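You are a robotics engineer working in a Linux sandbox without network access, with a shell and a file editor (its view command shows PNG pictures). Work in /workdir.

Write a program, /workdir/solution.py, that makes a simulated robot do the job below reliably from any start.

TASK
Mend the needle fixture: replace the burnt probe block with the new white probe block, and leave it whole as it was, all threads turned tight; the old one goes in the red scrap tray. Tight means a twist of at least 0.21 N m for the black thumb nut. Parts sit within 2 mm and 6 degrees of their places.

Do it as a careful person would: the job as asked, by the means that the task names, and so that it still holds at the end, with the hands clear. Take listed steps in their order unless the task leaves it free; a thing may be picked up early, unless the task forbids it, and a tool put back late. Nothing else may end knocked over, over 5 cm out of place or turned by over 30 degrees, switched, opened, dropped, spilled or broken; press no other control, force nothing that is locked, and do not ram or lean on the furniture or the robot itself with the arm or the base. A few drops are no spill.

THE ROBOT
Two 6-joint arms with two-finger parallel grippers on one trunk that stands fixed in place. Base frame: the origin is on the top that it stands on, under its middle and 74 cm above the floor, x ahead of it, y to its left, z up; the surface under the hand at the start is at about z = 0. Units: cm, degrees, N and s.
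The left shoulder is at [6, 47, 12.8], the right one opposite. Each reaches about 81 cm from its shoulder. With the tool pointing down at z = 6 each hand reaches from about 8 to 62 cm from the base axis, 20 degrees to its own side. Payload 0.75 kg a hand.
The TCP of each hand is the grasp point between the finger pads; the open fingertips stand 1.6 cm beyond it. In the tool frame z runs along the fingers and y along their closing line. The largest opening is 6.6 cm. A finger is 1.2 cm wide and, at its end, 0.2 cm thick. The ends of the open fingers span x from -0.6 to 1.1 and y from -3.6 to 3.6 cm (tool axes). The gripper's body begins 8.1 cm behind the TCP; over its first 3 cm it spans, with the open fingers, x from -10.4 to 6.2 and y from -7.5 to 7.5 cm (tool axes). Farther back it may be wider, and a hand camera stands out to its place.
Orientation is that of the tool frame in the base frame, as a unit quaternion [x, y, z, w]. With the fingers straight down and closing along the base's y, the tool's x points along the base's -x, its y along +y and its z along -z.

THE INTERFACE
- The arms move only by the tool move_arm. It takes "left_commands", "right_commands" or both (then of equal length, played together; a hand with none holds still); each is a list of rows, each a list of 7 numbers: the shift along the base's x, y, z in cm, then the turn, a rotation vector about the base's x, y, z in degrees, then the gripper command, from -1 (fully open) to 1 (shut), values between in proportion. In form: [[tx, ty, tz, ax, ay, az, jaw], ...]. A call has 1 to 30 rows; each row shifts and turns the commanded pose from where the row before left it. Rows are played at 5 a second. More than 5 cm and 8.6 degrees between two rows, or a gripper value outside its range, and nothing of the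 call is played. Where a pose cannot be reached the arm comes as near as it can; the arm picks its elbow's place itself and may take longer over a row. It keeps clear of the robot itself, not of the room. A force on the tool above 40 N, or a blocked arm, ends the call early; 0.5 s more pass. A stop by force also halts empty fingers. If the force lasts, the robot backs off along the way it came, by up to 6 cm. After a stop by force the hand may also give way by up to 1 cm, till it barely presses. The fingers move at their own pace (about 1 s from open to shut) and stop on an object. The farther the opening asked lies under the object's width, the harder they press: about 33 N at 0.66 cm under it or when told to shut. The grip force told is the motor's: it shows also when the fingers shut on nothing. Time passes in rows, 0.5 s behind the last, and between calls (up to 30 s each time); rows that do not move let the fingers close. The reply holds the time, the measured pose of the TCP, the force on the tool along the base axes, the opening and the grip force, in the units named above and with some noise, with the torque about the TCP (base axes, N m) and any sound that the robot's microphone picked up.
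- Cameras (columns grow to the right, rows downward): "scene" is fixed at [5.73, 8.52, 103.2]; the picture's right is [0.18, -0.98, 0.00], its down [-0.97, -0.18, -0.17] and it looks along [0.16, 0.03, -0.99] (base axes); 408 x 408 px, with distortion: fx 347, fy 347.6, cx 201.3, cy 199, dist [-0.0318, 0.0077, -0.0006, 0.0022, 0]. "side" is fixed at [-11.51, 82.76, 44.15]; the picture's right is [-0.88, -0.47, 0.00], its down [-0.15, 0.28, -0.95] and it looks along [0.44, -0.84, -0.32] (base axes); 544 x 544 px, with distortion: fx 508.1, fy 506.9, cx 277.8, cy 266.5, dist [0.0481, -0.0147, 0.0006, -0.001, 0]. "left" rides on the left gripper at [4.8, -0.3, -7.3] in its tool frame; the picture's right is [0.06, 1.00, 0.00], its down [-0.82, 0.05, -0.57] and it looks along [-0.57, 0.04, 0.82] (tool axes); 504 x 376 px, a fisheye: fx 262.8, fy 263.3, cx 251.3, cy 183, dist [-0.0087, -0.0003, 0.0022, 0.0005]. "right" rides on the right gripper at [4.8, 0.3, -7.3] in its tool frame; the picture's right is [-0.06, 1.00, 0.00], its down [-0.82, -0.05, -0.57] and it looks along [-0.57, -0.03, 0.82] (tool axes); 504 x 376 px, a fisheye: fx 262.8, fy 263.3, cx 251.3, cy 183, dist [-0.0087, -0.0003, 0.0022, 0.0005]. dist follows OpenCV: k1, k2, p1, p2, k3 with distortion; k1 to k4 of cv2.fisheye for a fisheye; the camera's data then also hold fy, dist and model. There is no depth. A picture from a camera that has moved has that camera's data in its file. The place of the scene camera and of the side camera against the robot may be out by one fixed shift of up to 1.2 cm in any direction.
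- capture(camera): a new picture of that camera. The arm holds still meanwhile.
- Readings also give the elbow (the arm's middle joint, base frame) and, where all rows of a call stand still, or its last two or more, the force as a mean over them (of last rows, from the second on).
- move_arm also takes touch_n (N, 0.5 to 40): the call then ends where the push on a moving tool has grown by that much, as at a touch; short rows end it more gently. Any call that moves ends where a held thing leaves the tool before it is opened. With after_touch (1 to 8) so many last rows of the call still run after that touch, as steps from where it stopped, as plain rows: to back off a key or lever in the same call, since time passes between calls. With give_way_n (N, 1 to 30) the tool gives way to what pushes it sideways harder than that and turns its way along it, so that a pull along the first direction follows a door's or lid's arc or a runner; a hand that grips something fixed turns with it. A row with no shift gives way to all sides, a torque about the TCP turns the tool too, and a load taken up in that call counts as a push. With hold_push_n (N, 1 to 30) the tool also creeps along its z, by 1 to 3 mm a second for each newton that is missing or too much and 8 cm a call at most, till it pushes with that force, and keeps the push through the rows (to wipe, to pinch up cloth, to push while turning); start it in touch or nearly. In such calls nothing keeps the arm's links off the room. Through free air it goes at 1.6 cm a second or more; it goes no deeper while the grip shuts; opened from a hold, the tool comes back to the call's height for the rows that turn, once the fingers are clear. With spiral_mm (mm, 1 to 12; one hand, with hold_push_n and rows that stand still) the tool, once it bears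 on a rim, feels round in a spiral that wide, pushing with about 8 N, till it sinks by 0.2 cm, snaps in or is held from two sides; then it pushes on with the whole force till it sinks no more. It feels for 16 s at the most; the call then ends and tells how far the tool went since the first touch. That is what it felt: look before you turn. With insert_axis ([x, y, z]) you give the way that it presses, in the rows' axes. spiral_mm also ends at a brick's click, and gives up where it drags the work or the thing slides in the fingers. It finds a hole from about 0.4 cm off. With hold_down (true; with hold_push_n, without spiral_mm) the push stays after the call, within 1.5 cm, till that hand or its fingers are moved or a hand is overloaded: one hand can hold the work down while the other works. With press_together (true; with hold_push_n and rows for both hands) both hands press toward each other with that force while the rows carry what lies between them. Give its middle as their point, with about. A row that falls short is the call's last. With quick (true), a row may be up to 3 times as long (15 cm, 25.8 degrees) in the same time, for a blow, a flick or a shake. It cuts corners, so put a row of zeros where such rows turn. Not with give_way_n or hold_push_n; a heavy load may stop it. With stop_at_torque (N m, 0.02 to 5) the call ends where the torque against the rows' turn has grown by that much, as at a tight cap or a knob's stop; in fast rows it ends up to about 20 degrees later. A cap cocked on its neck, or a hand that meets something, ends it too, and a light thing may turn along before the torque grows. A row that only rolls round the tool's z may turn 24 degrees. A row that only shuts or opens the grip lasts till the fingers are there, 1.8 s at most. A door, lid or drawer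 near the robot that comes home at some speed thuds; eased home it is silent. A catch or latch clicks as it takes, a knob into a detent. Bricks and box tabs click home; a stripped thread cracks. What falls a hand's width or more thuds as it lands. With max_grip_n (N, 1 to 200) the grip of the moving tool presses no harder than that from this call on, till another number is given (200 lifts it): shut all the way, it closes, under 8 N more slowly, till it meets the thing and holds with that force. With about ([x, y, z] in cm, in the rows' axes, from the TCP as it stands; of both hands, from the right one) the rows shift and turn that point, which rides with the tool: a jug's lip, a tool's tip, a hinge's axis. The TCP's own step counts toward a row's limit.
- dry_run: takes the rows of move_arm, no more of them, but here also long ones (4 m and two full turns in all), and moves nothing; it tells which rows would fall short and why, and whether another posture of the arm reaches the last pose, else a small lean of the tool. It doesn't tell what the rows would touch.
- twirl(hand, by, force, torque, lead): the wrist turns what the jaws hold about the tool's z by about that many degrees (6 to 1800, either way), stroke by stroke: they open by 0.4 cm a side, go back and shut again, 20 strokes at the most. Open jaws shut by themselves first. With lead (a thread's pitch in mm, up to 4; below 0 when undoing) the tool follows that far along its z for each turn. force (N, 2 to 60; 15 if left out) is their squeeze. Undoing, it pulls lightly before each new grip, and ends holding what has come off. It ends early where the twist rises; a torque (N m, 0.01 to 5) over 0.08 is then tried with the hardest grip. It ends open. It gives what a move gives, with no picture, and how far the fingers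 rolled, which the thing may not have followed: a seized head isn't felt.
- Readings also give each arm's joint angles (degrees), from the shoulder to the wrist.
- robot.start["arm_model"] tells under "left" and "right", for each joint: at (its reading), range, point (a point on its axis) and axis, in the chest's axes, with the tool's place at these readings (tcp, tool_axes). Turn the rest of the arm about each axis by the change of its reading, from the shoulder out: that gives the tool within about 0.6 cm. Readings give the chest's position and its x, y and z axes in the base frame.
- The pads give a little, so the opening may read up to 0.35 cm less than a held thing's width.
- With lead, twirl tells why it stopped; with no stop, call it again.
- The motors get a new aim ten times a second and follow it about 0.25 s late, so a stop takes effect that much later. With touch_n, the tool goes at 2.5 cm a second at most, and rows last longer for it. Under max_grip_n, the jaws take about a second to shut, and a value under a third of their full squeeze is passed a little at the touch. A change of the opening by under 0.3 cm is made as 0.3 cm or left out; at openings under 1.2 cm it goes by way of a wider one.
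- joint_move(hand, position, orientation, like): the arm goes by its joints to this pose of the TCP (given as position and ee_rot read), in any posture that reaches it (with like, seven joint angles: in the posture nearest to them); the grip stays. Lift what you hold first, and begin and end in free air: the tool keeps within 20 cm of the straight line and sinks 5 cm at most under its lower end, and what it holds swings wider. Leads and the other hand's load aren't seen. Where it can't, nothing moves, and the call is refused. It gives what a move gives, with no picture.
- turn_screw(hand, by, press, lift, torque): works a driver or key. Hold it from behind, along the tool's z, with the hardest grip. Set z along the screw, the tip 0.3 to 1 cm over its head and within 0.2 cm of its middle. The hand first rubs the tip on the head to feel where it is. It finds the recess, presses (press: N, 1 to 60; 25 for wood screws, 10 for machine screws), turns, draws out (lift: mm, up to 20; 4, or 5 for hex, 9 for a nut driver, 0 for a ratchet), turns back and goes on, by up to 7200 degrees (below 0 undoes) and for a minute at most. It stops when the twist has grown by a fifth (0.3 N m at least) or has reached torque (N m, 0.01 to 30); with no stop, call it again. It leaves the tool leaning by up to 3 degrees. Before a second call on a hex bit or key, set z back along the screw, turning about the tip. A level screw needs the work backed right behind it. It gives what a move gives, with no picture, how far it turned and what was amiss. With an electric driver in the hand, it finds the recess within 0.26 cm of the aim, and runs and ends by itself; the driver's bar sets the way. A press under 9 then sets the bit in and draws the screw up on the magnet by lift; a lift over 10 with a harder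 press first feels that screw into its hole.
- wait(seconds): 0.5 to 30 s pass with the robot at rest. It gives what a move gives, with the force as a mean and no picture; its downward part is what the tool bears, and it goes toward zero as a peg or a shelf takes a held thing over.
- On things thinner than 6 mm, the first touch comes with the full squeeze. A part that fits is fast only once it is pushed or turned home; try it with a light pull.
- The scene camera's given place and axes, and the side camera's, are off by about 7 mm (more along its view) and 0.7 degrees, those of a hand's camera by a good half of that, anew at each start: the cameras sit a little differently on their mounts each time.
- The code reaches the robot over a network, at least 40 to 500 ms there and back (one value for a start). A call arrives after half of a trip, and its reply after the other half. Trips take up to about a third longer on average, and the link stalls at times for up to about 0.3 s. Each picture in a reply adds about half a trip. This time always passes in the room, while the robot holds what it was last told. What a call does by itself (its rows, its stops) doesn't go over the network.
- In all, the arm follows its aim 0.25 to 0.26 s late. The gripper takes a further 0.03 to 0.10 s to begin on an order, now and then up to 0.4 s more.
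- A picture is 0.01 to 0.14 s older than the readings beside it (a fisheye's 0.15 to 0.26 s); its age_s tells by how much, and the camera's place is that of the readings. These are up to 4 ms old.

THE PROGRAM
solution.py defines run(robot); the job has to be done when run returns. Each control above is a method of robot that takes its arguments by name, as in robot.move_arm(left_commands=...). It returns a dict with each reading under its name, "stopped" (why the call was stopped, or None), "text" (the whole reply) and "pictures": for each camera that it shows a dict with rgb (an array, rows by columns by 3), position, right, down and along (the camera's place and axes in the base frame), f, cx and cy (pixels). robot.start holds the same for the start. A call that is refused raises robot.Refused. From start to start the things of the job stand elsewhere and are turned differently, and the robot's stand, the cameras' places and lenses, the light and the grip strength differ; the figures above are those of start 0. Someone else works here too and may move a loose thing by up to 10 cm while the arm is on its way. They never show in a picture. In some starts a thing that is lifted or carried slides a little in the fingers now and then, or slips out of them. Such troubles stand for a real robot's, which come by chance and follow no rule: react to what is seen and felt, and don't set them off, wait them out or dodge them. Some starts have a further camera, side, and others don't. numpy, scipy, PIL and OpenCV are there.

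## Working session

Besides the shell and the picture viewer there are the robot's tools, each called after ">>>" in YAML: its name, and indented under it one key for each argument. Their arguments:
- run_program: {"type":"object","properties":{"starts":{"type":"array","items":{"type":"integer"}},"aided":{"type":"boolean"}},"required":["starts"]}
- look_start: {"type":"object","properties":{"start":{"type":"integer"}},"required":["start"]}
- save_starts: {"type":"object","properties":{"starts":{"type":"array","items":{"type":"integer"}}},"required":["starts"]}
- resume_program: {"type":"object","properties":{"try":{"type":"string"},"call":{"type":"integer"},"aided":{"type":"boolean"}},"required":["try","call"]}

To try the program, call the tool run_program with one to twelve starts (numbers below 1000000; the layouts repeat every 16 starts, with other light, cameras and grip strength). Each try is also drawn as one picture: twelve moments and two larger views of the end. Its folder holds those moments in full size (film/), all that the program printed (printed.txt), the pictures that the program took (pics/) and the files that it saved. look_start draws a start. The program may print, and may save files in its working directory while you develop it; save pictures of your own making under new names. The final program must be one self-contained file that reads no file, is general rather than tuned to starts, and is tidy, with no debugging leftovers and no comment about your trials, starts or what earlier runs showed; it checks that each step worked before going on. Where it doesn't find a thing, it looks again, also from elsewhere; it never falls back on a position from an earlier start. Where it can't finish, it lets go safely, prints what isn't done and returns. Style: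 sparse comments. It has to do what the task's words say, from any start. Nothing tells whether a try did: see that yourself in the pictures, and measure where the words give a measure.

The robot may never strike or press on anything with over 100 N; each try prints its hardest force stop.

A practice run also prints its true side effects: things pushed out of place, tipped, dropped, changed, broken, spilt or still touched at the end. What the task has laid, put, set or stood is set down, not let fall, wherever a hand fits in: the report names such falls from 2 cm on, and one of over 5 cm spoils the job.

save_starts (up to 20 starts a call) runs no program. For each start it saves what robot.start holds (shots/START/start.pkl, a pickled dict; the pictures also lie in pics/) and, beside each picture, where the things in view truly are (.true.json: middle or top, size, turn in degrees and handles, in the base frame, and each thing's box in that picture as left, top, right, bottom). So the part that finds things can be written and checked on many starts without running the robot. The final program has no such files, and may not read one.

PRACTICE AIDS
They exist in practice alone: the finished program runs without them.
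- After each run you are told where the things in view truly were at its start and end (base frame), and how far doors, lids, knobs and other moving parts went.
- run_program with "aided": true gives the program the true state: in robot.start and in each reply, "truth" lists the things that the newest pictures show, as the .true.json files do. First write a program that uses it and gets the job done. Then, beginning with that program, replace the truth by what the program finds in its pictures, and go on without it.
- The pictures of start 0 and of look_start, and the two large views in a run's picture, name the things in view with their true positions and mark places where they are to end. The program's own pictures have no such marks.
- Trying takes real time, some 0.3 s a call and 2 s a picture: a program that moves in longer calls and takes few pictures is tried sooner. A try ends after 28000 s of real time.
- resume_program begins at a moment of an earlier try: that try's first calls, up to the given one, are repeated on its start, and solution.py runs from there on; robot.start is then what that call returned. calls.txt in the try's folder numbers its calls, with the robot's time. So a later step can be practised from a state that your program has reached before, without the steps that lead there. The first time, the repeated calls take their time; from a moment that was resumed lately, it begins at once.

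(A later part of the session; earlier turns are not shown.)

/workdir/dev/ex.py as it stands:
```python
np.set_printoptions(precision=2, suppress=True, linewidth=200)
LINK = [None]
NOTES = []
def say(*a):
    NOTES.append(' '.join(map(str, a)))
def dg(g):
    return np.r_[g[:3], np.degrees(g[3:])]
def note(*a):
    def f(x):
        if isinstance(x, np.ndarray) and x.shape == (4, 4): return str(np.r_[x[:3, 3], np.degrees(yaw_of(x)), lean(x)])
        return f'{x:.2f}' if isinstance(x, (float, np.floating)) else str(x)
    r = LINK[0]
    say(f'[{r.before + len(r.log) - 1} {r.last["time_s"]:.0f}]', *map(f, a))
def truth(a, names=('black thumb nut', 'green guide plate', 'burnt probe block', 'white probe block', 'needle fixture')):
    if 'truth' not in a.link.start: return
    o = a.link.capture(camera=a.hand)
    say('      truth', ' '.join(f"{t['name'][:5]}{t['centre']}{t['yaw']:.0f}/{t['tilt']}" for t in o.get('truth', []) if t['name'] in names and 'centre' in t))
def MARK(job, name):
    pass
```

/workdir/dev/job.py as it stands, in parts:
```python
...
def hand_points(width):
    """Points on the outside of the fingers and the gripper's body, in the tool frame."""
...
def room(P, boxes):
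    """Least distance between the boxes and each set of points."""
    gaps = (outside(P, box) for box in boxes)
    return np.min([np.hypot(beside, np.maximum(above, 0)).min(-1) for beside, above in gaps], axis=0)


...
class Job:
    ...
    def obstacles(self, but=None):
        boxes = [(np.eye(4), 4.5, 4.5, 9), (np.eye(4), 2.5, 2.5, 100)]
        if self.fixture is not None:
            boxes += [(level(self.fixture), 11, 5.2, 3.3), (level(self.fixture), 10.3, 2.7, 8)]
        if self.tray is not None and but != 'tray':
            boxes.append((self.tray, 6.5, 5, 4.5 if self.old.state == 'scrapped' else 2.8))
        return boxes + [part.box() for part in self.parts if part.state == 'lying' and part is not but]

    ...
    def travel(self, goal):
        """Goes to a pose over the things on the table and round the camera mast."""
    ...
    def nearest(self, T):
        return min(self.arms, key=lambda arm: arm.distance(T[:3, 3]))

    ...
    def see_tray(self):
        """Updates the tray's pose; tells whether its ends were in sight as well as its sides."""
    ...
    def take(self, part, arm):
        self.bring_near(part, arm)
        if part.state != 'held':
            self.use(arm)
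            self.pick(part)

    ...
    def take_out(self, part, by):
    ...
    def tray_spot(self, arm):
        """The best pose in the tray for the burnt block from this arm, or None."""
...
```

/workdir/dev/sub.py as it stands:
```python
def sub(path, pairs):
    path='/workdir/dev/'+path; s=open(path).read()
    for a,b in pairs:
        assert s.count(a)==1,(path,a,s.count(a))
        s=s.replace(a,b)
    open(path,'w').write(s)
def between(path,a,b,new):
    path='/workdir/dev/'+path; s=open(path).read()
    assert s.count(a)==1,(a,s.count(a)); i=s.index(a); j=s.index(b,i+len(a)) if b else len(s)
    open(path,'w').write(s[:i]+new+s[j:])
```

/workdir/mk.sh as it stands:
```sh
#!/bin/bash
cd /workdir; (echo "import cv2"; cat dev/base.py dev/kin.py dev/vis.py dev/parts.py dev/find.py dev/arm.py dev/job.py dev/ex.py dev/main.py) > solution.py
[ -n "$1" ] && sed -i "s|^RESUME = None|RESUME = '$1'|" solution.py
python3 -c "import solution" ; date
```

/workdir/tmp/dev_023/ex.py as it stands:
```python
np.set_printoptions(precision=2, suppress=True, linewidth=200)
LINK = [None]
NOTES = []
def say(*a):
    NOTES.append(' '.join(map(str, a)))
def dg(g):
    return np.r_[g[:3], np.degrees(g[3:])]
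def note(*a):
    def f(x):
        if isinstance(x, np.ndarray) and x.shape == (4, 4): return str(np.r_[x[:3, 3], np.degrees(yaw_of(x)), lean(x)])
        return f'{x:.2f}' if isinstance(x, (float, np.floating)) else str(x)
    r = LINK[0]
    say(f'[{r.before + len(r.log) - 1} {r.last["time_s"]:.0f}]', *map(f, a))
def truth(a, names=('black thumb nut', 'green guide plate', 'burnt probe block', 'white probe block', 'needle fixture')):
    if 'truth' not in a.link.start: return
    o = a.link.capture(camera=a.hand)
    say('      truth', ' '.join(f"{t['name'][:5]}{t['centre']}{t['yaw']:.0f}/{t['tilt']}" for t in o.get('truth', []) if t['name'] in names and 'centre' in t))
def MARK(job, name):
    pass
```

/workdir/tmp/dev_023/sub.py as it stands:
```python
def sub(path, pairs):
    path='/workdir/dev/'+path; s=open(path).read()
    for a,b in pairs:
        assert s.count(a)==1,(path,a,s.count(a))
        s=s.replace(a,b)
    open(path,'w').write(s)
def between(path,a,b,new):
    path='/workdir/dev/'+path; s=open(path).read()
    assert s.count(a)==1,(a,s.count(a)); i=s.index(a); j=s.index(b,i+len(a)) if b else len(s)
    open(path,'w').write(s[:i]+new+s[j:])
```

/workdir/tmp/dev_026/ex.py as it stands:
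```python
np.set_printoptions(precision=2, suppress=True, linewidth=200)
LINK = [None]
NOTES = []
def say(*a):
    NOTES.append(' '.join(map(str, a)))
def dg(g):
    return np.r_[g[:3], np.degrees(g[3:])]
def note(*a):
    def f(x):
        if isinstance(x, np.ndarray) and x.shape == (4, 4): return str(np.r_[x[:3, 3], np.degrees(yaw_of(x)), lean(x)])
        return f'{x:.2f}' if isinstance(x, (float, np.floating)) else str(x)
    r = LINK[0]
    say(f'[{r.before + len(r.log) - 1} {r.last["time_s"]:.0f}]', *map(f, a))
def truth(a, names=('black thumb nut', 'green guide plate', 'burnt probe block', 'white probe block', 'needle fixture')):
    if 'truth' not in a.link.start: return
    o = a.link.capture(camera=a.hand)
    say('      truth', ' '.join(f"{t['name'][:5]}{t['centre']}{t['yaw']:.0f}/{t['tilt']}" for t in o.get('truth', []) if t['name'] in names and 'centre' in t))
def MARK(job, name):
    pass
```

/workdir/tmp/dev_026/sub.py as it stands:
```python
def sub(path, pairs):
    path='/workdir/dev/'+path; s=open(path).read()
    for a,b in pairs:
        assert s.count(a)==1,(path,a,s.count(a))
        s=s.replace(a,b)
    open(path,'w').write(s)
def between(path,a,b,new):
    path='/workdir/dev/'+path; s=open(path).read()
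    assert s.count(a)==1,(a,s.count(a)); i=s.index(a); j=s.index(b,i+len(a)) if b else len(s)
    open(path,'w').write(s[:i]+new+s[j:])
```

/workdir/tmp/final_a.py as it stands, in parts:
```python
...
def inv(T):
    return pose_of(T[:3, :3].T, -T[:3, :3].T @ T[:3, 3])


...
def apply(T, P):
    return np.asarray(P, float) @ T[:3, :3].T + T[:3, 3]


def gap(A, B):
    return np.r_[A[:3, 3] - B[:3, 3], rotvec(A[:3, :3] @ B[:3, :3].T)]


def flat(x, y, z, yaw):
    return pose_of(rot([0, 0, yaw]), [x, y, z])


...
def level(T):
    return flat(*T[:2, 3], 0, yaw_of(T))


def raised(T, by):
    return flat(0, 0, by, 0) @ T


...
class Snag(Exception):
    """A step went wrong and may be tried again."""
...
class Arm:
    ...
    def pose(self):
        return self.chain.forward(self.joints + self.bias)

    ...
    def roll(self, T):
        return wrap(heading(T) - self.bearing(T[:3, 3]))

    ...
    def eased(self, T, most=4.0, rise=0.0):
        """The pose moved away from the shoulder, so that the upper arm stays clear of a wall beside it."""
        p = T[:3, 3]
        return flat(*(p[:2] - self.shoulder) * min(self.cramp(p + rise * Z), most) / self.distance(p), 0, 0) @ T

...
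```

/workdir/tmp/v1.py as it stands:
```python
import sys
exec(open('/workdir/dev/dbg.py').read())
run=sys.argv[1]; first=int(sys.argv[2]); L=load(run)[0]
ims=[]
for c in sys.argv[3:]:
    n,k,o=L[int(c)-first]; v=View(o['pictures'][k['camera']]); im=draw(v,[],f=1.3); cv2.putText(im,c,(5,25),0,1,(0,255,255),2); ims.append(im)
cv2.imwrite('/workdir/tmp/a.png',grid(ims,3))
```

>>> run_program:
  starts: [100,101,102,103,104,105,106,107,108,109,110,111]

```text
start 100: the program ran to its end; ended at 765 s after 424 calls; force stops 0; side effects: none; picture: runs/027_start100/film.png
truly, at the start (base frame, cm): needle fixture middle [33.9, 5.7, 3.5], turned -92.0 degrees; blue probe block middle [33.8, 10.7, 3.9], turned -92.0 degrees; white probe block middle [26.6, -15.9, 2.1], turned -54.0 degrees; yellow probe block middle [33.4, 0.8, 3.9], turned -92.0 degrees; green guide plate middle [33.6, 5.8, 4.3], turned -92.0 degrees; black thumb nut middle [34.0, 14.5, 6.4], turned -92.0 degrees; black thumb nut middle [33.2, -3.0, 6.4], turned -92.0 degrees; burnt probe block middle [33.6, 5.8, 3.9], turned -92.0 degrees; red scrap tray top [19.1, -2.9, 0.4], turned 69.0 degrees; fixture leaflet middle [53.8, 6.8, 13.3], turned -88.0 degrees; red scrap tray middle [19.1, -2.9, 1.4], turned 69.0 degrees
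truly, at the end (base frame, cm): needle fixture middle [34.0, 5.8, 3.5], turned -93.0 degrees; blue probe block middle [33.9, 10.8, 3.9], turned -93.0 degrees; white probe block middle [33.6, 5.8, 3.9], turned -93.0 degrees; yellow probe block middle [33.4, 0.8, 3.9], turned -93.0 degrees; green guide plate middle [33.7, 5.8, 4.3], turned -93.0 degrees; black thumb nut middle [34.1, 14.6, 6.4], turned 102.0 degrees; black thumb nut middle [33.2, -3.0, 6.4], turned 62.0 degrees; burnt probe block middle [19.2, -3.1, 2.5], turned -111.0 degrees; red scrap tray top [19.1, -2.9, 0.4], turned 69.0 degrees; needle bin middle [63.5, 47.0, 3.0], turned -90.0 degrees; red scrap tray middle [19.1, -2.9, 1.4], turned 69.0 degrees; fixture leaflet middle [53.8, 6.8, 13.3], turned -88.0 degrees
the hand did not come to rest over the tray
nut tightened to 0.39 N m as read
nut tightened to 0.41 N m as read
The fixture is mended.

start 101: the program ran to its end; ended at 725 s after 433 calls; force stops 0; side effects: none; picture: runs/027_start101/film.png
truly, at the start (base frame, cm): needle fixture middle [34.2, 1.5, 3.5], turned -98.0 degrees; blue probe block middle [34.5, 6.5, 3.9], turned -98.0 degrees; white probe block middle [32.5, -21.9, 2.1], turned 46.0 degrees; yellow probe block middle [33.1, -3.4, 3.9], turned -98.0 degrees; green guide plate middle [33.8, 1.5, 4.3], turned -98.0 degrees; black thumb nut middle [35.0, 10.3, 6.4], turned -98.0 degrees; black thumb nut middle [32.6, -7.2, 6.4], turned -98.0 degrees; burnt probe block middle [33.8, 1.5, 3.9], turned -98.0 degrees; red scrap tray top [15.9, -15.3, 0.4], turned -125.0 degrees; fixture leaflet middle [54.7, -8.0, 13.3], turned -89.0 degrees; red scrap tray middle [15.9, -15.3, 1.4], turned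 -125.0 degrees
truly, at the end (base frame, cm): needle fixture middle [33.9, 1.5, 3.5], turned -98.0 degrees; blue probe block middle [34.2, 6.5, 3.9], turned -98.0 degrees; white probe block middle [33.6, 1.6, 3.9], turned 82.0 degrees; yellow probe block middle [32.9, -3.4, 3.9], turned -98.0 degrees; green guide plate middle [33.5, 1.7, 4.3], turned -98.0 degrees; black thumb nut middle [34.8, 10.3, 6.4], turned 58.0 degrees; black thumb nut middle [32.4, -7.1, 6.4], turned 38.0 degrees; burnt probe block middle [16.0, -15.5, 2.5], turned -34.0 degrees; red scrap tray top [15.9, -15.3, 0.4], turned -125.0 degrees; needle bin middle [58.5, 42.0, 3.0], turned -90.0 degrees; red scrap tray middle [15.9, -15.3, 1.4], turned -125.0 degrees; fixture leaflet middle [54.7, -8.0, 13.3], turned -89.0 degrees
nut tightened to 0.40 N m as read
nut tightened to 0.40 N m as read
The fixture is mended.

start 102: the program ran to its end; ended at 709 s after 433 calls; force stops 0; side effects: none; picture: runs/027_start102/film.png
truly, at the start (base frame, cm): needle fixture middle [22.2, 13.4, 3.5], turned -104.0 degrees; blue probe block middle [23.0, 18.3, 3.9], turned -104.0 degrees; white probe block middle [26.6, -12.3, 2.1], turned 66.0 degrees; yellow probe block middle [20.6, 8.6, 3.9], turned -104.0 degrees; green guide plate middle [21.8, 13.5, 4.3], turned -104.0 degrees; black thumb nut middle [23.9, 22.0, 6.4], turned -104.0 degrees; black thumb nut middle [19.8, 4.9, 6.4], turned -104.0 degrees; burnt probe block middle [21.8, 13.5, 3.9], turned -104.0 degrees; red scrap tray top [10.0, -13.9, 0.4], turned 94.0 degrees; fixture leaflet middle [46.1, -9.8, 13.3], turned -78.0 degrees; red scrap tray middle [10.0, -13.9, 1.4], turned 94.0 degrees
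truly, at the end (base frame, cm): needle fixture middle [21.8, 13.4, 3.5], turned -105.0 degrees; blue probe block middle [22.7, 18.3, 3.9], turned -105.0 degrees; white probe block middle [21.4, 13.5, 3.9], turned 75.0 degrees; yellow probe block middle [20.1, 8.7, 3.9], turned -105.0 degrees; green guide plate middle [21.4, 13.5, 4.3], turned -105.0 degrees; black thumb nut middle [23.7, 22.0, 6.4], turned 168.0 degrees; black thumb nut middle [19.2, 5.0, 6.4], turned -164.0 degrees; burnt probe block middle [10.1, -14.2, 2.5], turned -176.0 degrees; red scrap tray top [10.0, -13.9, 0.4], turned 94.0 degrees; needle bin middle [58.5, 47.0, 3.0], turned -90.0 degrees; fixture leaflet middle [46.1, -9.8, 13.3], turned -78.0 degrees; red scrap tray middle [10.0, -13.9, 1.4], turned 94.0 degrees
nut tightened to 0.46 N m as read
nut tightened to 0.38 N m as read
The fixture is mended.

start 103: the program ran to its end; ended at 748 s after 400 calls; force stops 0; side effects: none; picture: runs/027_start103/film.png
truly, at the start (base frame, cm): needle fixture middle [36.6, 2.5, 3.5], turned -85.0 degrees; blue probe block middle [35.8, 7.4, 3.9], turned -85.0 degrees; white probe block middle [26.5, -13.2, 2.1], turned 135.0 degrees; yellow probe block middle [36.7, -2.5, 3.9], turned -85.0 degrees; green guide plate middle [36.3, 2.5, 4.3], turned -85.0 degrees; black thumb nut middle [35.4, 11.2, 6.4], turned -85.0 degrees; black thumb nut middle [37.1, -6.3, 6.4], turned -85.0 degrees; burnt probe block middle [36.3, 2.5, 3.9], turned -85.0 degrees; red scrap tray top [14.3, 0.5, 0.4], turned -13.0 degrees; fixture leaflet middle [60.1, -8.8, 13.3], turned -89.0 degrees; red scrap tray middle [14.3, 0.5, 1.4], turned -13.0 degrees
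truly, at the end (base frame, cm): needle fixture middle [36.3, 2.5, 3.5], turned -84.0 degrees; blue probe block middle [35.5, 7.4, 3.9], turned -84.0 degrees; white probe block middle [35.9, 2.5, 3.9], turned -84.0 degrees; yellow probe block middle [36.5, -2.5, 3.9], turned -84.0 degrees; green guide plate middle [35.9, 2.5, 4.3], turned -84.0 degrees; black thumb nut middle [35.1, 11.2, 6.4], turned 104.0 degrees; black thumb nut middle [36.9, -6.3, 6.4], turned 53.0 degrees; burnt probe block middle [15.9, 0.3, 2.5], turned -103.0 degrees; red scrap tray top [14.3, 0.5, 0.4], turned -13.0 degrees; needle bin middle [63.5, 52.0, 3.0], turned -90.0 degrees
nut tightened to 0.42 N m as read
nut tightened to 0.37 N m as read
The fixture is mended.

start 104: the program ran to its end; ended at 704 s after 432 calls; force stops 0; side effects: none; picture: runs/027_start104/film.png
truly, at the start (base frame, cm): needle fixture middle [35.8, 15.1, 3.5], turned -102.0 degrees; blue probe block middle [36.5, 20.1, 3.9], turned -102.0 degrees; white probe block middle [20.4, -5.5, 2.1], turned -49.0 degrees; yellow probe block middle [34.3, 10.3, 3.9], turned -102.0 degrees; green guide plate middle [35.4, 15.2, 4.3], turned -102.0 degrees; black thumb nut middle [37.3, 23.8, 6.4], turned -102.0 degrees; black thumb nut middle [33.5, 6.6, 6.4], turned -102.0 degrees; burnt probe block middle [35.4, 15.2, 3.9], turned -102.0 degrees; red scrap tray top [15.8, 8.2, 0.4], turned 94.0 degrees; red scrap tray middle [15.8, 8.2, 1.4], turned 94.0 degrees; fixture leaflet middle [56.9, 6.4, 13.3], turned -85.0 degrees
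truly, at the end (base frame, cm): needle fixture middle [35.7, 15.2, 3.5], turned -102.0 degrees; blue probe block middle [36.3, 20.2, 3.9], turned -102.0 degrees; white probe block middle [35.3, 15.3, 3.9], turned -102.0 degrees; yellow probe block middle [34.3, 10.4, 3.9], turned -102.0 degrees; green guide plate middle [35.4, 15.3, 4.3], turned -102.0 degrees; black thumb nut middle [37.1, 23.9, 6.4], turned 84.0 degrees; black thumb nut middle [33.5, 6.7, 6.4], turned -160.0 degrees; burnt probe block middle [16.0, 8.1, 2.5], turned -86.0 degrees; red scrap tray top [15.8, 8.2, 0.4], turned 94.0 degrees; red scrap tray middle [15.8, 8.2, 1.4], turned 94.0 degrees; needle bin middle [63.5, 57.0, 3.0], turned -90.0 degrees
the hand did not come to rest over the tray
the hand did not come to rest over the tray
the hand did not come to rest over the tray
nut tightened to 0.46 N m as read
nut tightened to 0.40 N m as read
The fixture is mended.

start 105: the program ran to its end; ended at 813 s after 411 calls; force stops 0; side effects: none; picture: runs/027_start105/film.png
truly, at the start (base frame, cm): needle fixture middle [27.1, 15.4, 3.5], turned -56.0 degrees; blue probe block middle [24.0, 19.4, 3.9], turned -56.0 degrees; white probe block middle [27.7, -7.4, 2.1], turned -104.0 degrees; yellow probe block middle [29.6, 11.1, 3.9], turned -56.0 degrees; green guide plate middle [26.8, 15.2, 4.3], turned -56.0 degrees; black thumb nut middle [21.9, 22.5, 6.4], turned -56.0 degrees; black thumb nut middle [31.8, 7.9, 6.4], turned -56.0 degrees; burnt probe block middle [26.8, 15.2, 3.9], turned -56.0 degrees; red scrap tray top [15.5, -12.6, 0.4], turned -141.0 degrees; fixture leaflet middle [51.7, 8.4, 13.3], turned -94.0 degrees; red scrap tray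 middle [15.5, -12.6, 1.4], turned -141.0 degrees
truly, at the end (base frame, cm): needle fixture middle [27.0, 15.4, 3.5], turned -56.0 degrees; blue probe block middle [23.9, 19.4, 3.9], turned -56.0 degrees; white probe block middle [26.7, 15.2, 3.9], turned -56.0 degrees; yellow probe block middle [29.6, 11.1, 3.9], turned -56.0 degrees; green guide plate middle [26.8, 15.2, 4.3], turned -56.0 degrees; black thumb nut middle [21.8, 22.5, 6.4], turned 173.0 degrees; black thumb nut middle [31.7, 8.0, 6.4], turned 26.0 degrees; burnt probe block middle [15.2, -12.6, 2.5], turned 38.0 degrees; red scrap tray top [15.5, -12.6, 0.4], turned -141.0 degrees; red scrap tray middle [15.5, -12.6, 1.4], turned -141.0 degrees; needle bin middle [58.5, 57.0, 3.0], turned -90.0 degrees; fixture leaflet middle [51.7, 8.4, 13.3], turned -94.0 degrees
nut tightened to 0.49 N m as read
nut tightened to 0.46 N m as read
The fixture is mended.

start 106: the program ran to its end; ended at 794 s after 447 calls; force stops 0; side effects: none; picture: runs/027_start106/film.png
truly, at the start (base frame, cm): needle fixture middle [35.7, 10.3, 3.5], turned -92.0 degrees; blue probe block middle [35.6, 15.3, 3.9], turned -92.0 degrees; white probe block middle [11.8, -27.7, 2.1], turned -170.0 degrees; yellow probe block middle [35.2, 5.3, 3.9], turned -92.0 degrees; green guide plate middle [35.4, 10.3, 4.3], turned -92.0 degrees; black thumb nut middle [35.8, 19.1, 6.4], turned -92.0 degrees; black thumb nut middle [35.0, 1.5, 6.4], turned -92.0 degrees; burnt probe block middle [35.4, 10.3, 3.9], turned -92.0 degrees; red scrap tray top [26.7, -16.2, 0.4], turned -9.0 degrees; red scrap tray middle [26.7, -16.2, 1.4], turned -9.0 degrees; fixture leaflet middle [55.0, 4.6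, 13.3], turned -85.0 degrees
truly, at the end (base frame, cm): needle fixture middle [35.5, 10.3, 3.5], turned -92.0 degrees; blue probe block middle [35.3, 15.3, 3.9], turned -92.0 degrees; white probe block middle [35.2, 10.3, 3.9], turned 88.0 degrees; yellow probe block middle [35.0, 5.3, 3.9], turned -92.0 degrees; green guide plate middle [35.1, 10.2, 4.3], turned -92.0 degrees; black thumb nut middle [35.4, 19.1, 6.4], turned 72.0 degrees; black thumb nut middle [34.8, 1.5, 6.4], turned -101.0 degrees; burnt probe block middle [26.8, -15.5, 2.5], turned -99.0 degrees; red scrap tray top [26.7, -16.2, 0.4], turned -9.0 degrees; red scrap tray middle [26.7, -16.2, 1.4], turned -9.0 degrees; needle bin middle [63.5, 47.0, 3.0], turned -90.0 degrees
nut tightened to 0.44 N m as read
nut tightened to 0.42 N m as read
The fixture is mended.

start 107: the program ran to its end; ended at 722 s after 397 calls; force stops 0; side effects: none; picture: runs/027_start107/film.png
truly, at the start (base frame, cm): needle fixture middle [33.7, 22.3, 3.5], turned -120.0 degrees; blue probe block middle [35.9, 26.8, 3.9], turned -120.0 degrees; white probe block middle [23.5, -8.8, 2.1], turned -4.0 degrees; yellow probe block middle [30.9, 18.2, 3.9], turned -120.0 degrees; green guide plate middle [33.4, 22.5, 4.3], turned -120.0 degrees; black thumb nut middle [37.9, 30.1, 6.4], turned -120.0 degrees; black thumb nut middle [29.0, 14.9, 6.4], turned -120.0 degrees; burnt probe block middle [33.4, 22.5, 3.9], turned -120.0 degrees; red scrap tray top [31.3, 1.0, 0.4], turned -10.0 degrees; red scrap tray middle [31.3, 1.0, 1.4], turned -10.0 degrees; fixture leaflet middle [59.5, 3.6, 13.3], turned -84.0 degrees; needle bin middle [63.5, 57.0, 3.0], turned -90.0 degrees
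truly, at the end (base frame, cm): needle fixture middle [33.5, 22.6, 3.5], turned -120.0 degrees; blue probe block middle [35.7, 27.1, 3.9], turned -120.0 degrees; white probe block middle [33.3, 22.7, 3.9], turned 60.0 degrees; yellow probe block middle [30.7, 18.4, 3.9], turned -120.0 degrees; green guide plate middle [33.2, 22.8, 4.3], turned -120.0 degrees; black thumb nut middle [37.6, 30.3, 6.4], turned -164.0 degrees; black thumb nut middle [28.8, 15.1, 6.4], turned -33.0 degrees; burnt probe block middle [31.3, 0.9, 2.5], turned -94.0 degrees; red scrap tray top [31.3, 1.0, 0.4], turned -10.0 degrees; needle bin middle [63.5, 57.0, 3.0], turned -90.0 degrees
nut tightened to 0.37 N m as read
nut tightened to 0.38 N m as read
The fixture is mended.

start 108: the program ran to its end; ended at 791 s after 396 calls; force stops 0; side effects: none; picture: runs/027_start108/film.png
truly, at the start (base frame, cm): needle fixture middle [38.0, 10.9, 3.5], turned -80.0 degrees; blue probe block middle [36.8, 15.7, 3.9], turned -80.0 degrees; white probe block middle [25.2, -6.4, 2.1], turned 119.0 degrees; yellow probe block middle [38.5, 5.9, 3.9], turned -80.0 degrees; green guide plate middle [37.7, 10.8, 4.3], turned -80.0 degrees; black thumb nut middle [36.2, 19.5, 6.4], turned -80.0 degrees; black thumb nut middle [39.2, 2.1, 6.4], turned -80.0 degrees; burnt probe block middle [37.7, 10.8, 3.9], turned -80.0 degrees; red scrap tray top [19.5, 12.5, 0.4], turned 60.0 degrees; red scrap tray middle [19.5, 12.5, 1.4], turned 60.0 degrees; fixture leaflet middle [60.1, -2.8, 13.3], turned -85.0 degrees
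truly, at the end (base frame, cm): needle fixture middle [37.4, 11.0, 3.5], turned -81.0 degrees; blue probe block middle [36.2, 15.9, 3.9], turned -81.0 degrees; white probe block middle [37.0, 11.0, 3.9], turned 99.0 degrees; yellow probe block middle [37.8, 6.0, 3.9], turned -81.0 degrees; green guide plate middle [37.1, 10.9, 4.3], turned -81.0 degrees; black thumb nut middle [35.6, 19.7, 6.4], turned 78.0 degrees; black thumb nut middle [38.4, 2.3, 6.4], turned 55.0 degrees; burnt probe block middle [19.3, 12.6, 2.5], turned -121.0 degrees; red scrap tray top [19.5, 12.4, 0.4], turned 60.0 degrees; red scrap tray middle [19.5, 12.4, 1.4], turned 60.0 degrees; needle bin middle [63.5, 57.0, 3.0], turned -90.0 degrees
nut tightened to 0.39 N m as read
the thumb nut is not where it was
nut tightened to 0.39 N m as read
The fixture is mended.

start 109: the program ran to its end; ended at 752 s after 439 calls; force stops 0; side effects: none; picture: runs/027_start109/film.png
truly, at the start (base frame, cm): needle fixture middle [28.4, 8.3, 3.5], turned -135.0 degrees; blue probe block middle [31.7, 12.1, 3.9], turned -135.0 degrees; white probe block middle [17.3, -24.1, 2.1], turned -89.0 degrees; yellow probe block middle [24.5, 5.1, 3.9], turned -135.0 degrees; green guide plate middle [28.1, 8.6, 4.3], turned -135.0 degrees; black thumb nut middle [34.4, 14.8, 6.4], turned -135.0 degrees; black thumb nut middle [21.8, 2.4, 6.4], turned -135.0 degrees; burnt probe block middle [28.1, 8.6, 3.9], turned -135.0 degrees; red scrap tray top [34.5, -15.7, 0.4], turned 95.0 degrees; red scrap tray middle [34.5, -15.7, 1.4], turned 95.0 degrees; fixture leaflet middle [53.7, -0.3, 13.3], turned -93.0 degrees; needle bin middle [58.5, 47.0, 3.0], turned -90.0 degrees
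truly, at the end (base frame, cm): needle fixture middle [28.3, 8.5, 3.5], turned -134.0 degrees; blue probe block middle [31.6, 12.3, 3.9], turned -134.0 degrees; white probe block middle [28.1, 8.8, 3.9], turned -134.0 degrees; yellow probe block middle [24.6, 5.2, 3.9], turned -134.0 degrees; green guide plate middle [28.2, 8.8, 4.3], turned -134.0 degrees; black thumb nut middle [34.2, 15.1, 6.4], turned 50.0 degrees; black thumb nut middle [21.9, 2.5, 6.4], turned -152.0 degrees; burnt probe block middle [34.4, -14.9, 2.5], turned 95.0 degrees; red scrap tray top [34.5, -15.7, 0.4], turned 95.0 degrees; red scrap tray middle [34.5, -15.7, 1.4], turned 95.0 degrees; needle bin middle [58.5, 47.0, 3.0], turned -90.0 degrees
nut tightened to 0.43 N m as read
nut tightened to 0.38 N m as read
The fixture is mended.

start 110: the program ran to its end; ended at 779 s after 424 calls; force stops 0; side effects: none; picture: runs/027_start110/film.png
truly, at the start (base frame, cm): needle fixture middle [28.9, 15.3, 3.5], turned -131.0 degrees; blue probe block middle [31.9, 19.3, 3.9], turned -131.0 degrees; white probe block middle [26.5, -18.7, 2.1], turned -132.0 degrees; yellow probe block middle [25.4, 11.7, 3.9], turned -131.0 degrees; green guide plate middle [28.7, 15.5, 4.3], turned -131.0 degrees; black thumb nut middle [34.4, 22.2, 6.4], turned -131.0 degrees; black thumb nut middle [22.9, 8.8, 6.4], turned -131.0 degrees; burnt probe block middle [28.7, 15.5, 3.9], turned -131.0 degrees; red scrap tray top [10.3, -16.3, 0.4], turned 69.0 degrees; fixture leaflet middle [53.6, 4.3, 13.3], turned -84.0 degrees; red scrap tray middle [10.3, -16.3, 1.4], turned 69.0 degrees
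truly, at the end (base frame, cm): needle fixture middle [28.6, 15.7, 3.5], turned -128.0 degrees; blue probe block middle [31.4, 19.9, 3.9], turned -128.0 degrees; white probe block middle [28.3, 16.0, 3.9], turned -128.0 degrees; yellow probe block middle [25.3, 12.0, 3.9], turned -128.0 degrees; green guide plate middle [28.3, 15.9, 4.3], turned -128.0 degrees; black thumb nut middle [33.8, 22.9, 6.4], turned 75.0 degrees; black thumb nut middle [22.9, 9.0, 6.4], turned 154.0 degrees; burnt probe block middle [10.0, -16.5, 2.5], turned 159.0 degrees; red scrap tray top [10.3, -16.3, 0.4], turned 69.0 degrees; red scrap tray middle [10.3, -16.3, 1.4], turned 69.0 degrees; needle bin middle [58.5, 57.0, 3.0], turned -90.0 degrees
nut tightened to 0.46 N m as read
nut tightened to 0.37 N m as read
The fixture is mended.

start 111: the program ran to its end; ended at 746 s after 381 calls; force stops 0; side effects: none; picture: runs/027_start111/film.png
truly, at the start (base frame, cm): needle fixture middle [34.4, -3.0, 3.5], turned -94.0 degrees; blue probe block middle [34.3, 2.0, 3.9], turned -94.0 degrees; white probe block middle [4.7, -11.4, 2.1], turned -160.0 degrees; yellow probe block middle [33.7, -8.0, 3.9], turned -94.0 degrees; green guide plate middle [34.0, -3.0, 4.3], turned -94.0 degrees; black thumb nut middle [34.6, 5.8, 6.4], turned -94.0 degrees; black thumb nut middle [33.5, -11.8, 6.4], turned -94.0 degrees; burnt probe block middle [34.0, -3.0, 3.9], turned -94.0 degrees; red scrap tray top [17.9, -6.1, 0.4], turned -121.0 degrees; fixture leaflet middle [60.7, -2.9, 13.3], turned -89.0 degrees; red scrap tray middle [17.9, -6.1, 1.4], turned -121.0 degrees
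truly, at the end (base frame, cm): needle fixture middle [33.9, -3.0, 3.5], turned -94.0 degrees; blue probe block middle [33.9, 2.0, 3.9], turned -94.0 degrees; white probe block middle [33.5, -3.0, 3.9], turned -94.0 degrees; yellow probe block middle [33.3, -8.0, 3.9], turned -94.0 degrees; green guide plate middle [33.6, -3.0, 4.3], turned -94.0 degrees; black thumb nut middle [34.1, 5.8, 6.4], turned 40.0 degrees; black thumb nut middle [33.0, -11.8, 6.4], turned 58.0 degrees; burnt probe block middle [17.7, -6.2, 2.5], turned -122.0 degrees; red scrap tray top [17.9, -6.1, 0.4], turned -121.0 degrees; needle bin middle [63.5, 42.0, 3.0], turned -90.0 degrees; red scrap tray middle [17.9, -6.1, 1.4], turned -121.0 degrees
nut tightened to 0.38 N m as read
nut tightened to 0.38 N m as read
The fixture is mended.
```

```bash
cd /workdir; ./mk.sh
```

```text
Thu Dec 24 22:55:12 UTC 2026
```

>>> run_program:
  starts: [104,100]
  aided: true

```text
start 104: the program ran to its end; ended at 439 s after 284 calls; force stops 0; side effects: none; picture: runs/028_start104/film.png
truly, at the start (base frame, cm): needle fixture middle [35.8, 15.1, 3.5], turned -102.0 degrees; blue probe block middle [36.5, 20.1, 3.9], turned -102.0 degrees; white probe block middle [20.4, -5.5, 2.1], turned -49.0 degrees; yellow probe block middle [34.3, 10.3, 3.9], turned -102.0 degrees; green guide plate middle [35.4, 15.2, 4.3], turned -102.0 degrees; black thumb nut middle [37.3, 23.8, 6.4], turned -102.0 degrees; black thumb nut middle [33.5, 6.6, 6.4], turned -102.0 degrees; burnt probe block middle [35.4, 15.2, 3.9], turned -102.0 degrees; red scrap tray top [15.8, 8.2, 0.4], turned 94.0 degrees; red scrap tray middle [15.8, 8.2, 1.4], turned 94.0 degrees; fixture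 leaflet middle [56.9, 6.4, 13.3], turned -85.0 degrees
truly, at the end (base frame, cm): needle fixture middle [35.8, 15.1, 3.5], turned -102.0 degrees; blue probe block middle [36.5, 20.1, 3.9], turned -102.0 degrees; white probe block middle [20.4, -5.5, 2.1], turned -49.0 degrees; yellow probe block middle [34.3, 10.3, 3.9], turned -102.0 degrees; green guide plate middle [3.7, 19.8, 1.3], turned -102.0 degrees; black thumb nut middle [30.7, 36.0, 0.8], turned -127.0 degrees; black thumb nut middle [22.6, 21.0, 0.8], turned -108.0 degrees; burnt probe block middle [13.7, 20.9, 2.1], turned -101.0 degrees; red scrap tray top [15.8, 8.2, 0.4], turned 94.0 degrees; red scrap tray middle [15.8, 8.2, 1.4], turned 94.0 degrees; needle bin middle [63.5, 57.0, 3.0], turned -90.0 degrees
the hand did not come to rest over the tray
the hand did not come to rest over the tray
the hand did not come to rest over the tray
the hand did not come to rest over the tray
the hand did not come to rest over the tray
the hand did not come to rest over the tray
NOT DONE scrap the burnt block

start 100: the program ran to its end; ended at 517 s after 304 calls; force stops 0; side effects: none; picture: runs/028_start100/film.png
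truly, at the start (base frame, cm): needle fixture middle [33.9, 5.7, 3.5], turned -92.0 degrees; blue probe block middle [33.8, 10.7, 3.9], turned -92.0 degrees; white probe block middle [26.6, -15.9, 2.1], turned -54.0 degrees; yellow probe block middle [33.4, 0.8, 3.9], turned -92.0 degrees; green guide plate middle [33.6, 5.8, 4.3], turned -92.0 degrees; black thumb nut middle [34.0, 14.5, 6.4], turned -92.0 degrees; black thumb nut middle [33.2, -3.0, 6.4], turned -92.0 degrees; burnt probe block middle [33.6, 5.8, 3.9], turned -92.0 degrees; red scrap tray top [19.1, -2.9, 0.4], turned 69.0 degrees; fixture leaflet middle [53.8, 6.8, 13.3], turned -88.0 degrees; red scrap tray middle [19.1, -2.9, 1.4], turned 69.0 degrees
truly, at the end (base frame, cm): needle fixture middle [33.9, 5.7, 3.5], turned -93.0 degrees; blue probe block middle [33.8, 10.7, 3.9], turned -93.0 degrees; white probe block middle [12.9, 8.1, 2.1], turned -39.0 degrees; yellow probe block middle [33.3, 0.7, 3.9], turned -93.0 degrees; green guide plate middle [18.9, 23.6, 1.3], turned -92.0 degrees; black thumb nut middle [29.0, 26.6, 0.8], turned -78.0 degrees; black thumb nut middle [29.8, -16.1, 0.8], turned -91.0 degrees; burnt probe block middle [7.8, 17.9, 2.1], turned -110.0 degrees; red scrap tray top [19.1, -2.9, 0.4], turned 69.0 degrees; needle bin middle [63.5, 47.0, 3.0], turned -90.0 degrees; fixture leaflet middle [53.8, 6.8, 13.3], turned -88.0 degrees; red scrap tray middle [19.1, -2.9, 1.4], turned 69.0 degrees
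the hand did not come to rest over the tray
the hand did not come to rest over the tray
the hand did not come to rest over the tray
the hand did not come to rest over the tray
the hand did not come to rest over the tray
the hand did not come to rest over the tray
NOT DONE scrap the burnt block
```

```bash
cd /workdir; for s in 104 100; do grep -A75 "===== scrap" runs/028_start$s/notes.txt | grep -v "held\|learn\|lift" | cut -c1-170; done
```

```text
[174 315] ===== scrap the burnt block
[177 320] see 223 0.97 [  35.84   15.34    0.02 -102.97    0.26] [0.02 0.01 0.02]
[179 322] see 193 0.98 [  35.79   15.36   -0.01 -103.04    0.32] [0.01 0.01 0.02]
[181 324] see 189 0.99 [  35.78   15.34   -0.   -103.1     0.39] [0.01 0.01 0.01]
[187 331] tipped 0.77 1.00
[189 335] tray 56 0.98 [16.13  8.34 -0.1  93.41  0.02] [2.   0.03]
[191 337] tray 68 0.99 [16.14  8.34 -0.12 93.48  0.05] [2.   0.03]
[193 340] tray 75 0.99 [16.16  8.34 -0.17 93.39  0.02] [2.   0.03]
[195 342] tray 61 0.98 [16.16  8.34 -0.17 93.6   0.36] [2.   0.03]
[197 344] tray 64 0.94 [16.16  8.34 -0.15 93.35  0.13] [2.   0.03]
[199 346] tray 58 0.98 [16.16  8.33 -0.13 93.43  0.08] [2.   0.03]
[199 346] SNAG the hand did not come to rest over the tray
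      truth needl[35.8, 15.1, 3.5]-102/0 white[20.4, -5.5, 2.1]-49/0 green[3.7, 19.8, 1.3]-102/0 black[30.7, 36.0, 0.8]-127/0 black[22.6, 21.0, 0.8]-108/0 burnt[15.7, 8.2
[204 350] tray 59 1.00 [16.15  8.33 -0.15 93.36  0.21] [2.   0.03]
[206 352] tray 68 0.99 [16.17  8.34 -0.13 93.37  0.13] [2.   0.03]
[208 355] tray 72 0.95 [16.16  8.33 -0.2  93.37  0.22] [2.   0.03]
[210 357] tray 64 1.00 [16.16  8.33 -0.16 93.52  0.18] [2.   0.03]
[212 359] tray 66 0.97 [16.12  8.33 -0.14 93.43  0.07] [2.   0.03]
[214 362] tray 57 0.98 [16.13  8.32 -0.16 93.41  0.08] [2.   0.03]
[214 362] SNAG the hand did not come to rest over the tray
      truth needl[35.8, 15.1, 3.5]-102/0 white[20.4, -5.5, 2.1]-49/0 green[3.7, 19.8, 1.3]-102/0 black[30.7, 36.0, 0.8]-127/0 black[22.6, 21.0, 0.8]-108/0 burnt[15.7, 8.1
[219 365] tray 56 0.98 [16.15  8.32 -0.12 93.47  0.12] [2.   0.03]
[221 367] tray 66 0.99 [16.15  8.32 -0.13 93.46  0.16] [2.   0.03]
[223 370] tray 75 0.99 [16.19  8.33 -0.16 93.38  0.04] [2.   0.03]
[225 372] tray 62 0.98 [16.15  8.32 -0.18 93.47  0.41] [2.   0.03]
[227 374] tray 68 0.96 [16.13  8.32 -0.16 93.4   0.2 ] [2.   0.03]
[229 376] tray 58 0.98 [16.17  8.33 -0.15 93.51  0.22] [2.   0.03]
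[229 376] SNAG the hand did not come to rest over the tray
      truth needl[35.8, 15.1, 3.5]-102/0 white[20.4, -5.5, 2.1]-49/0 green[3.7, 19.8, 1.3]-102/0 black[30.7, 36.0, 0.8]-127/0 black[22.6, 21.0, 0.8]-108/0 burnt[15.9, 8.1
[234 380] tray 58 0.98 [16.13  8.33 -0.14 93.39  0.21] [2.   0.03]
[236 382] tray 65 0.97 [16.13  8.33 -0.1  93.33  0.1 ] [2.   0.03]
[238 384] tray 73 0.97 [16.16  8.33 -0.18 93.33  0.18] [2.   0.03]
[240 386] tray 63 1.00 [16.15  8.33 -0.16 93.37  0.2 ] [2.   0.03]
[242 389] tray 70 0.99 [16.14  8.33 -0.15 93.4   0.16] [2.   0.03]
[244 390] tray 59 1.00 [16.14  8.32 -0.13 93.36  0.02] [2.   0.03]
[244 390] SNAG the hand did not come to rest over the tray
      truth needl[35.8, 15.1, 3.5]-102/0 white[20.4, -5.5, 2.1]-49/0 green[3.7, 19.8, 1.3]-102/0 black[30.7, 36.0, 0.8]-127/0 black[22.6, 21.0, 0.8]-108/0 burnt[15.7, 8.0
[249 394] tray 58 1.00 [16.16  8.32 -0.17 93.6   0.44] [2.   0.03]
[251 396] tray 63 0.97 [16.14  8.32 -0.12 93.47  0.07] [2.   0.03]
[192 370] ===== scrap the burnt block
[195 375] see 219 1.00 [ 33.67   6.06   0.02 -92.76   0.25] [0.02 0.01 0.02]
[197 377] see 200 1.00 [ 33.68   6.02   0.03 -92.84   0.27] [0.01 0.01 0.01]
[201 382] see 185 0.96 [ 33.67   6.02   0.02 -92.84   0.2 ] [0.01 0.01 0.01]
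[207 390] tipped 0.66 0.90
[209 394] tray 59 1.00 [19.21 -2.8  -0.05 68.8   0.07] [2.   0.02]
[211 396] tray 66 0.97 [19.21 -2.8  -0.08 68.83  0.16] [2.   0.03]
[213 399] tray 69 0.99 [19.21 -2.8  -0.09 68.88  0.02] [2.   0.03]
[215 402] tray 59 0.98 [19.23 -2.81 -0.05 68.82  0.04] [2.   0.03]
[217 404] tray 70 0.97 [19.21 -2.8  -0.06 68.79  0.19] [2.   0.03]
[219 407] tray 59 1.00 [19.22 -2.81 -0.06 68.93  0.15] [2.   0.03]
[219 407] SNAG the hand did not come to rest over the tray
      truth needl[33.9, 5.7, 3.5]-93/0 white[12.9, 8.1, 2.1]-39/0 green[18.9, 23.6, 1.3]-92/0 black[29.0, 26.6, 0.8]-78/0 black[29.8, -16.1, 0.8]-91/0 burnt[18.9, -3.0, 9
[224 412] tray 58 0.98 [19.23 -2.81 -0.08 68.81  0.04] [2.   0.03]
[226 414] tray 66 0.99 [19.21 -2.8  -0.07 68.84  0.21] [2.   0.03]
[228 417] tray 70 1.00 [19.18 -2.8  -0.08 68.87  0.26] [2.   0.03]
[230 420] tray 63 1.00 [19.2  -2.8  -0.06 68.88  0.02] [2.   0.03]
[232 422] tray 68 1.00 [19.22 -2.81 -0.05 68.82  0.19] [2.   0.03]
[234 425] tray 57 0.98 [19.22 -2.81 -0.05 68.83  0.22] [2.   0.03]
[234 425] SNAG the hand did not come to rest over the tray
      truth needl[33.9, 5.7, 3.5]-93/0 white[12.9, 8.1, 2.1]-39/0 green[18.9, 23.6, 1.3]-92/0 black[29.0, 26.6, 0.8]-78/0 black[29.8, -16.1, 0.8]-91/0 burnt[19.2, -3.0, 9
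[239 430] tray 56 0.98 [19.21 -2.81 -0.06 68.98  0.1 ] [2.   0.03]
[241 433] tray 65 0.96 [19.21 -2.8  -0.09 68.8   0.28] [2.   0.03]
[243 436] tray 71 0.99 [19.18 -2.79 -0.09 68.91  0.25] [2.   0.03]
[245 439] tray 62 0.98 [19.22 -2.81 -0.1  68.77  0.26] [2.   0.03]
[247 441] tray 66 0.97 [19.19 -2.8  -0.08 68.85  0.18] [2.   0.03]
[249 444] tray 58 0.98 [19.22 -2.81 -0.06 68.84  0.09] [2.   0.03]
[249 444] SNAG the hand did not come to rest over the tray
      truth needl[33.9, 5.7, 3.5]-93/0 white[12.9, 8.1, 2.1]-39/0 green[18.9, 23.6, 1.3]-92/0 black[29.0, 26.6, 0.8]-78/0 black[29.8, -16.1, 0.8]-91/0 burnt[19.0, -3.1, 9
[254 449] tray 58 0.98 [19.24 -2.82 -0.07 68.89  0.22] [2.   0.03]
[256 451] tray 66 0.99 [19.19 -2.8  -0.07 68.96  0.21] [2.   0.03]
[258 453] tray 68 0.97 [19.2  -2.8  -0.05 68.72  0.17] [2.   0.03]
[260 456] tray 61 0.97 [19.19 -2.8  -0.06 68.8   0.04] [2.   0.03]
[262 458] tray 70 0.99 [19.19 -2.8  -0.08 68.77  0.18] [2.   0.03]
[264 461] tray 58 1.00 [19.22 -2.81 -0.06 69.04  0.33] [2.   0.03]
[264 461] SNAG the hand did not come to rest over the tray
      truth needl[33.9, 5.7, 3.5]-93/0 white[12.9, 8.1, 2.1]-39/0 green[18.9, 23.6, 1.3]-92/0 black[29.0, 26.6, 0.8]-78/0 black[29.8, -16.1, 0.8]-91/0 burnt[18.9, -3.0, 9
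[269 465] tray 59 1.00 [19.23 -2.82 -0.07 68.85  0.07] [2.   0.03]
[271 468] tray 66 1.00 [19.22 -2.81 -0.09 68.79  0.12] [2.   0.03]
```

```bash
cd /workdir; python3 tmp/v1.py 028_start104 0 189 191 193 204 206 208
```

```text
(no output)
```

View /workdir/tmp/a.png

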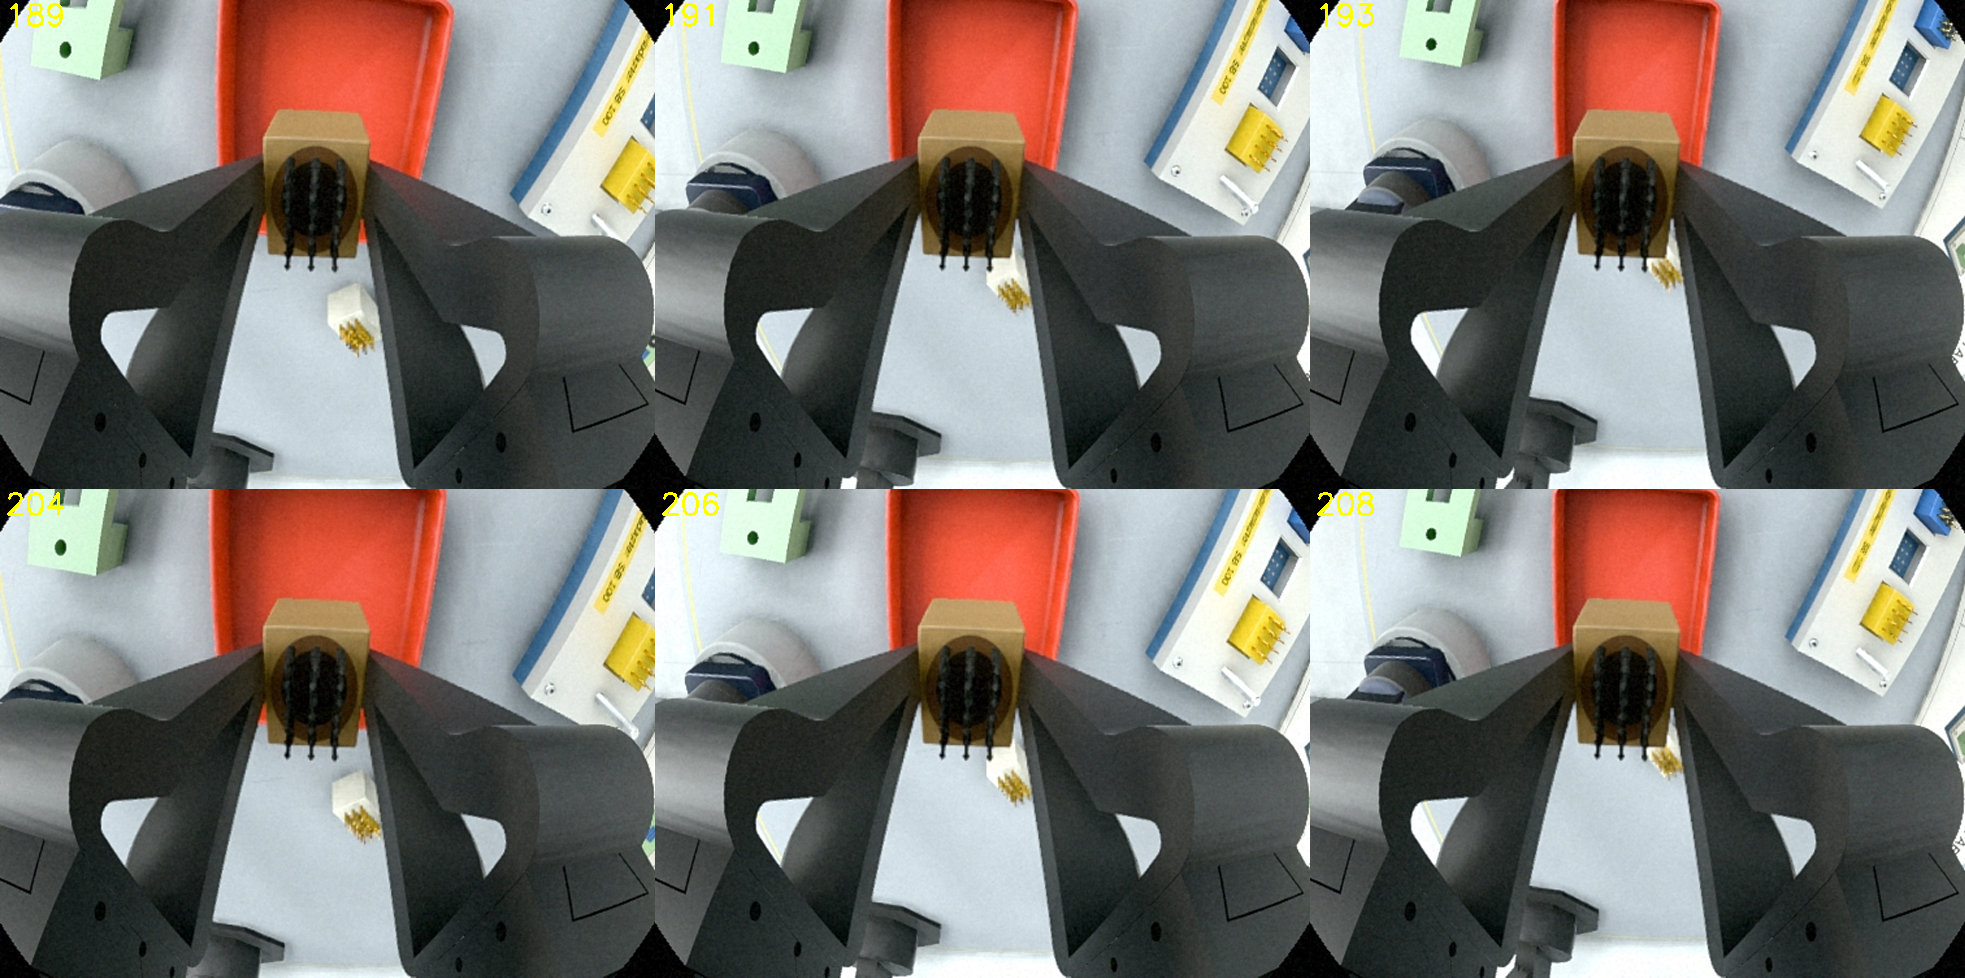

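```bash
cd /workdir; python3 - <<'E'
exec(open('/workdir/dev/sub.py').read())
between('job.py',"    def scrap_old(self):","        goal = level(arm.pose @ arm.in_hand) @ inv(arm.in_hand)\n",'''    def over_tray(self, height):
        goal = self.tray_spot(self.arm)
        if goal is None:
            raise Snag('the tray is out of reach')
        return raised(goal, height - goal[2, 3])

    def study_tray(self):
        """Looks at the tray from one place after another until its ends and its sides are measured."""
        arm = self.arm
        for height, back, turn in ((11, 3, 0), (14, 0, 0.7), (14, 4, 0), (14, 0, -0.7), (12, -3, 0), (17, 0, 0)):
            T = arm.eased(self.over_tray(height) @ flat(back, 0, 0, turn))
            if room(apply(T, hand_points(arm.width)), self.obstacles()) > 2 and abs(arm.roll(T)) < 2.8:
                self.travel(T)
                if self.see_tray():
                    return
        raise Snag('the ends of the tray are not to be seen')

    def scrap_old(self):
        part = self.old
        if part.state == 'scrapped':
            return
        if part.state == 'seated':
            self.take_out(part, 2.7)
        first = self.arm or self.nearest(self.tray)
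        arm = first if self.tray_spot(first) is not None else self.nearest(self.tray)
        self.take(part, arm)
        for _ in range(3):
            self.study_tray()
            before = self.tray
            self.travel(self.over_tray(7.8))
            sure = self.see_tray() or np.hypot(*gap(self.tray, before)[:2]) < 1.5
            if sure and np.all(np.abs(apply(inv(self.tray), arm.pose[:3, 3])[:2]) < [3.4, 1.9]):
                break
        else:
            raise Snag('the hand did not come to rest over the tray')
''')
E
./mk.sh 028_start104/mark_5; grep MARK runs/028_start10[04]/notes.txt | grep "MARK 5"
```

```text
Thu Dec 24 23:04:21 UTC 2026
runs/028_start100/notes.txt:MARK 5 call 192
runs/028_start104/notes.txt:MARK 5 call 174
```

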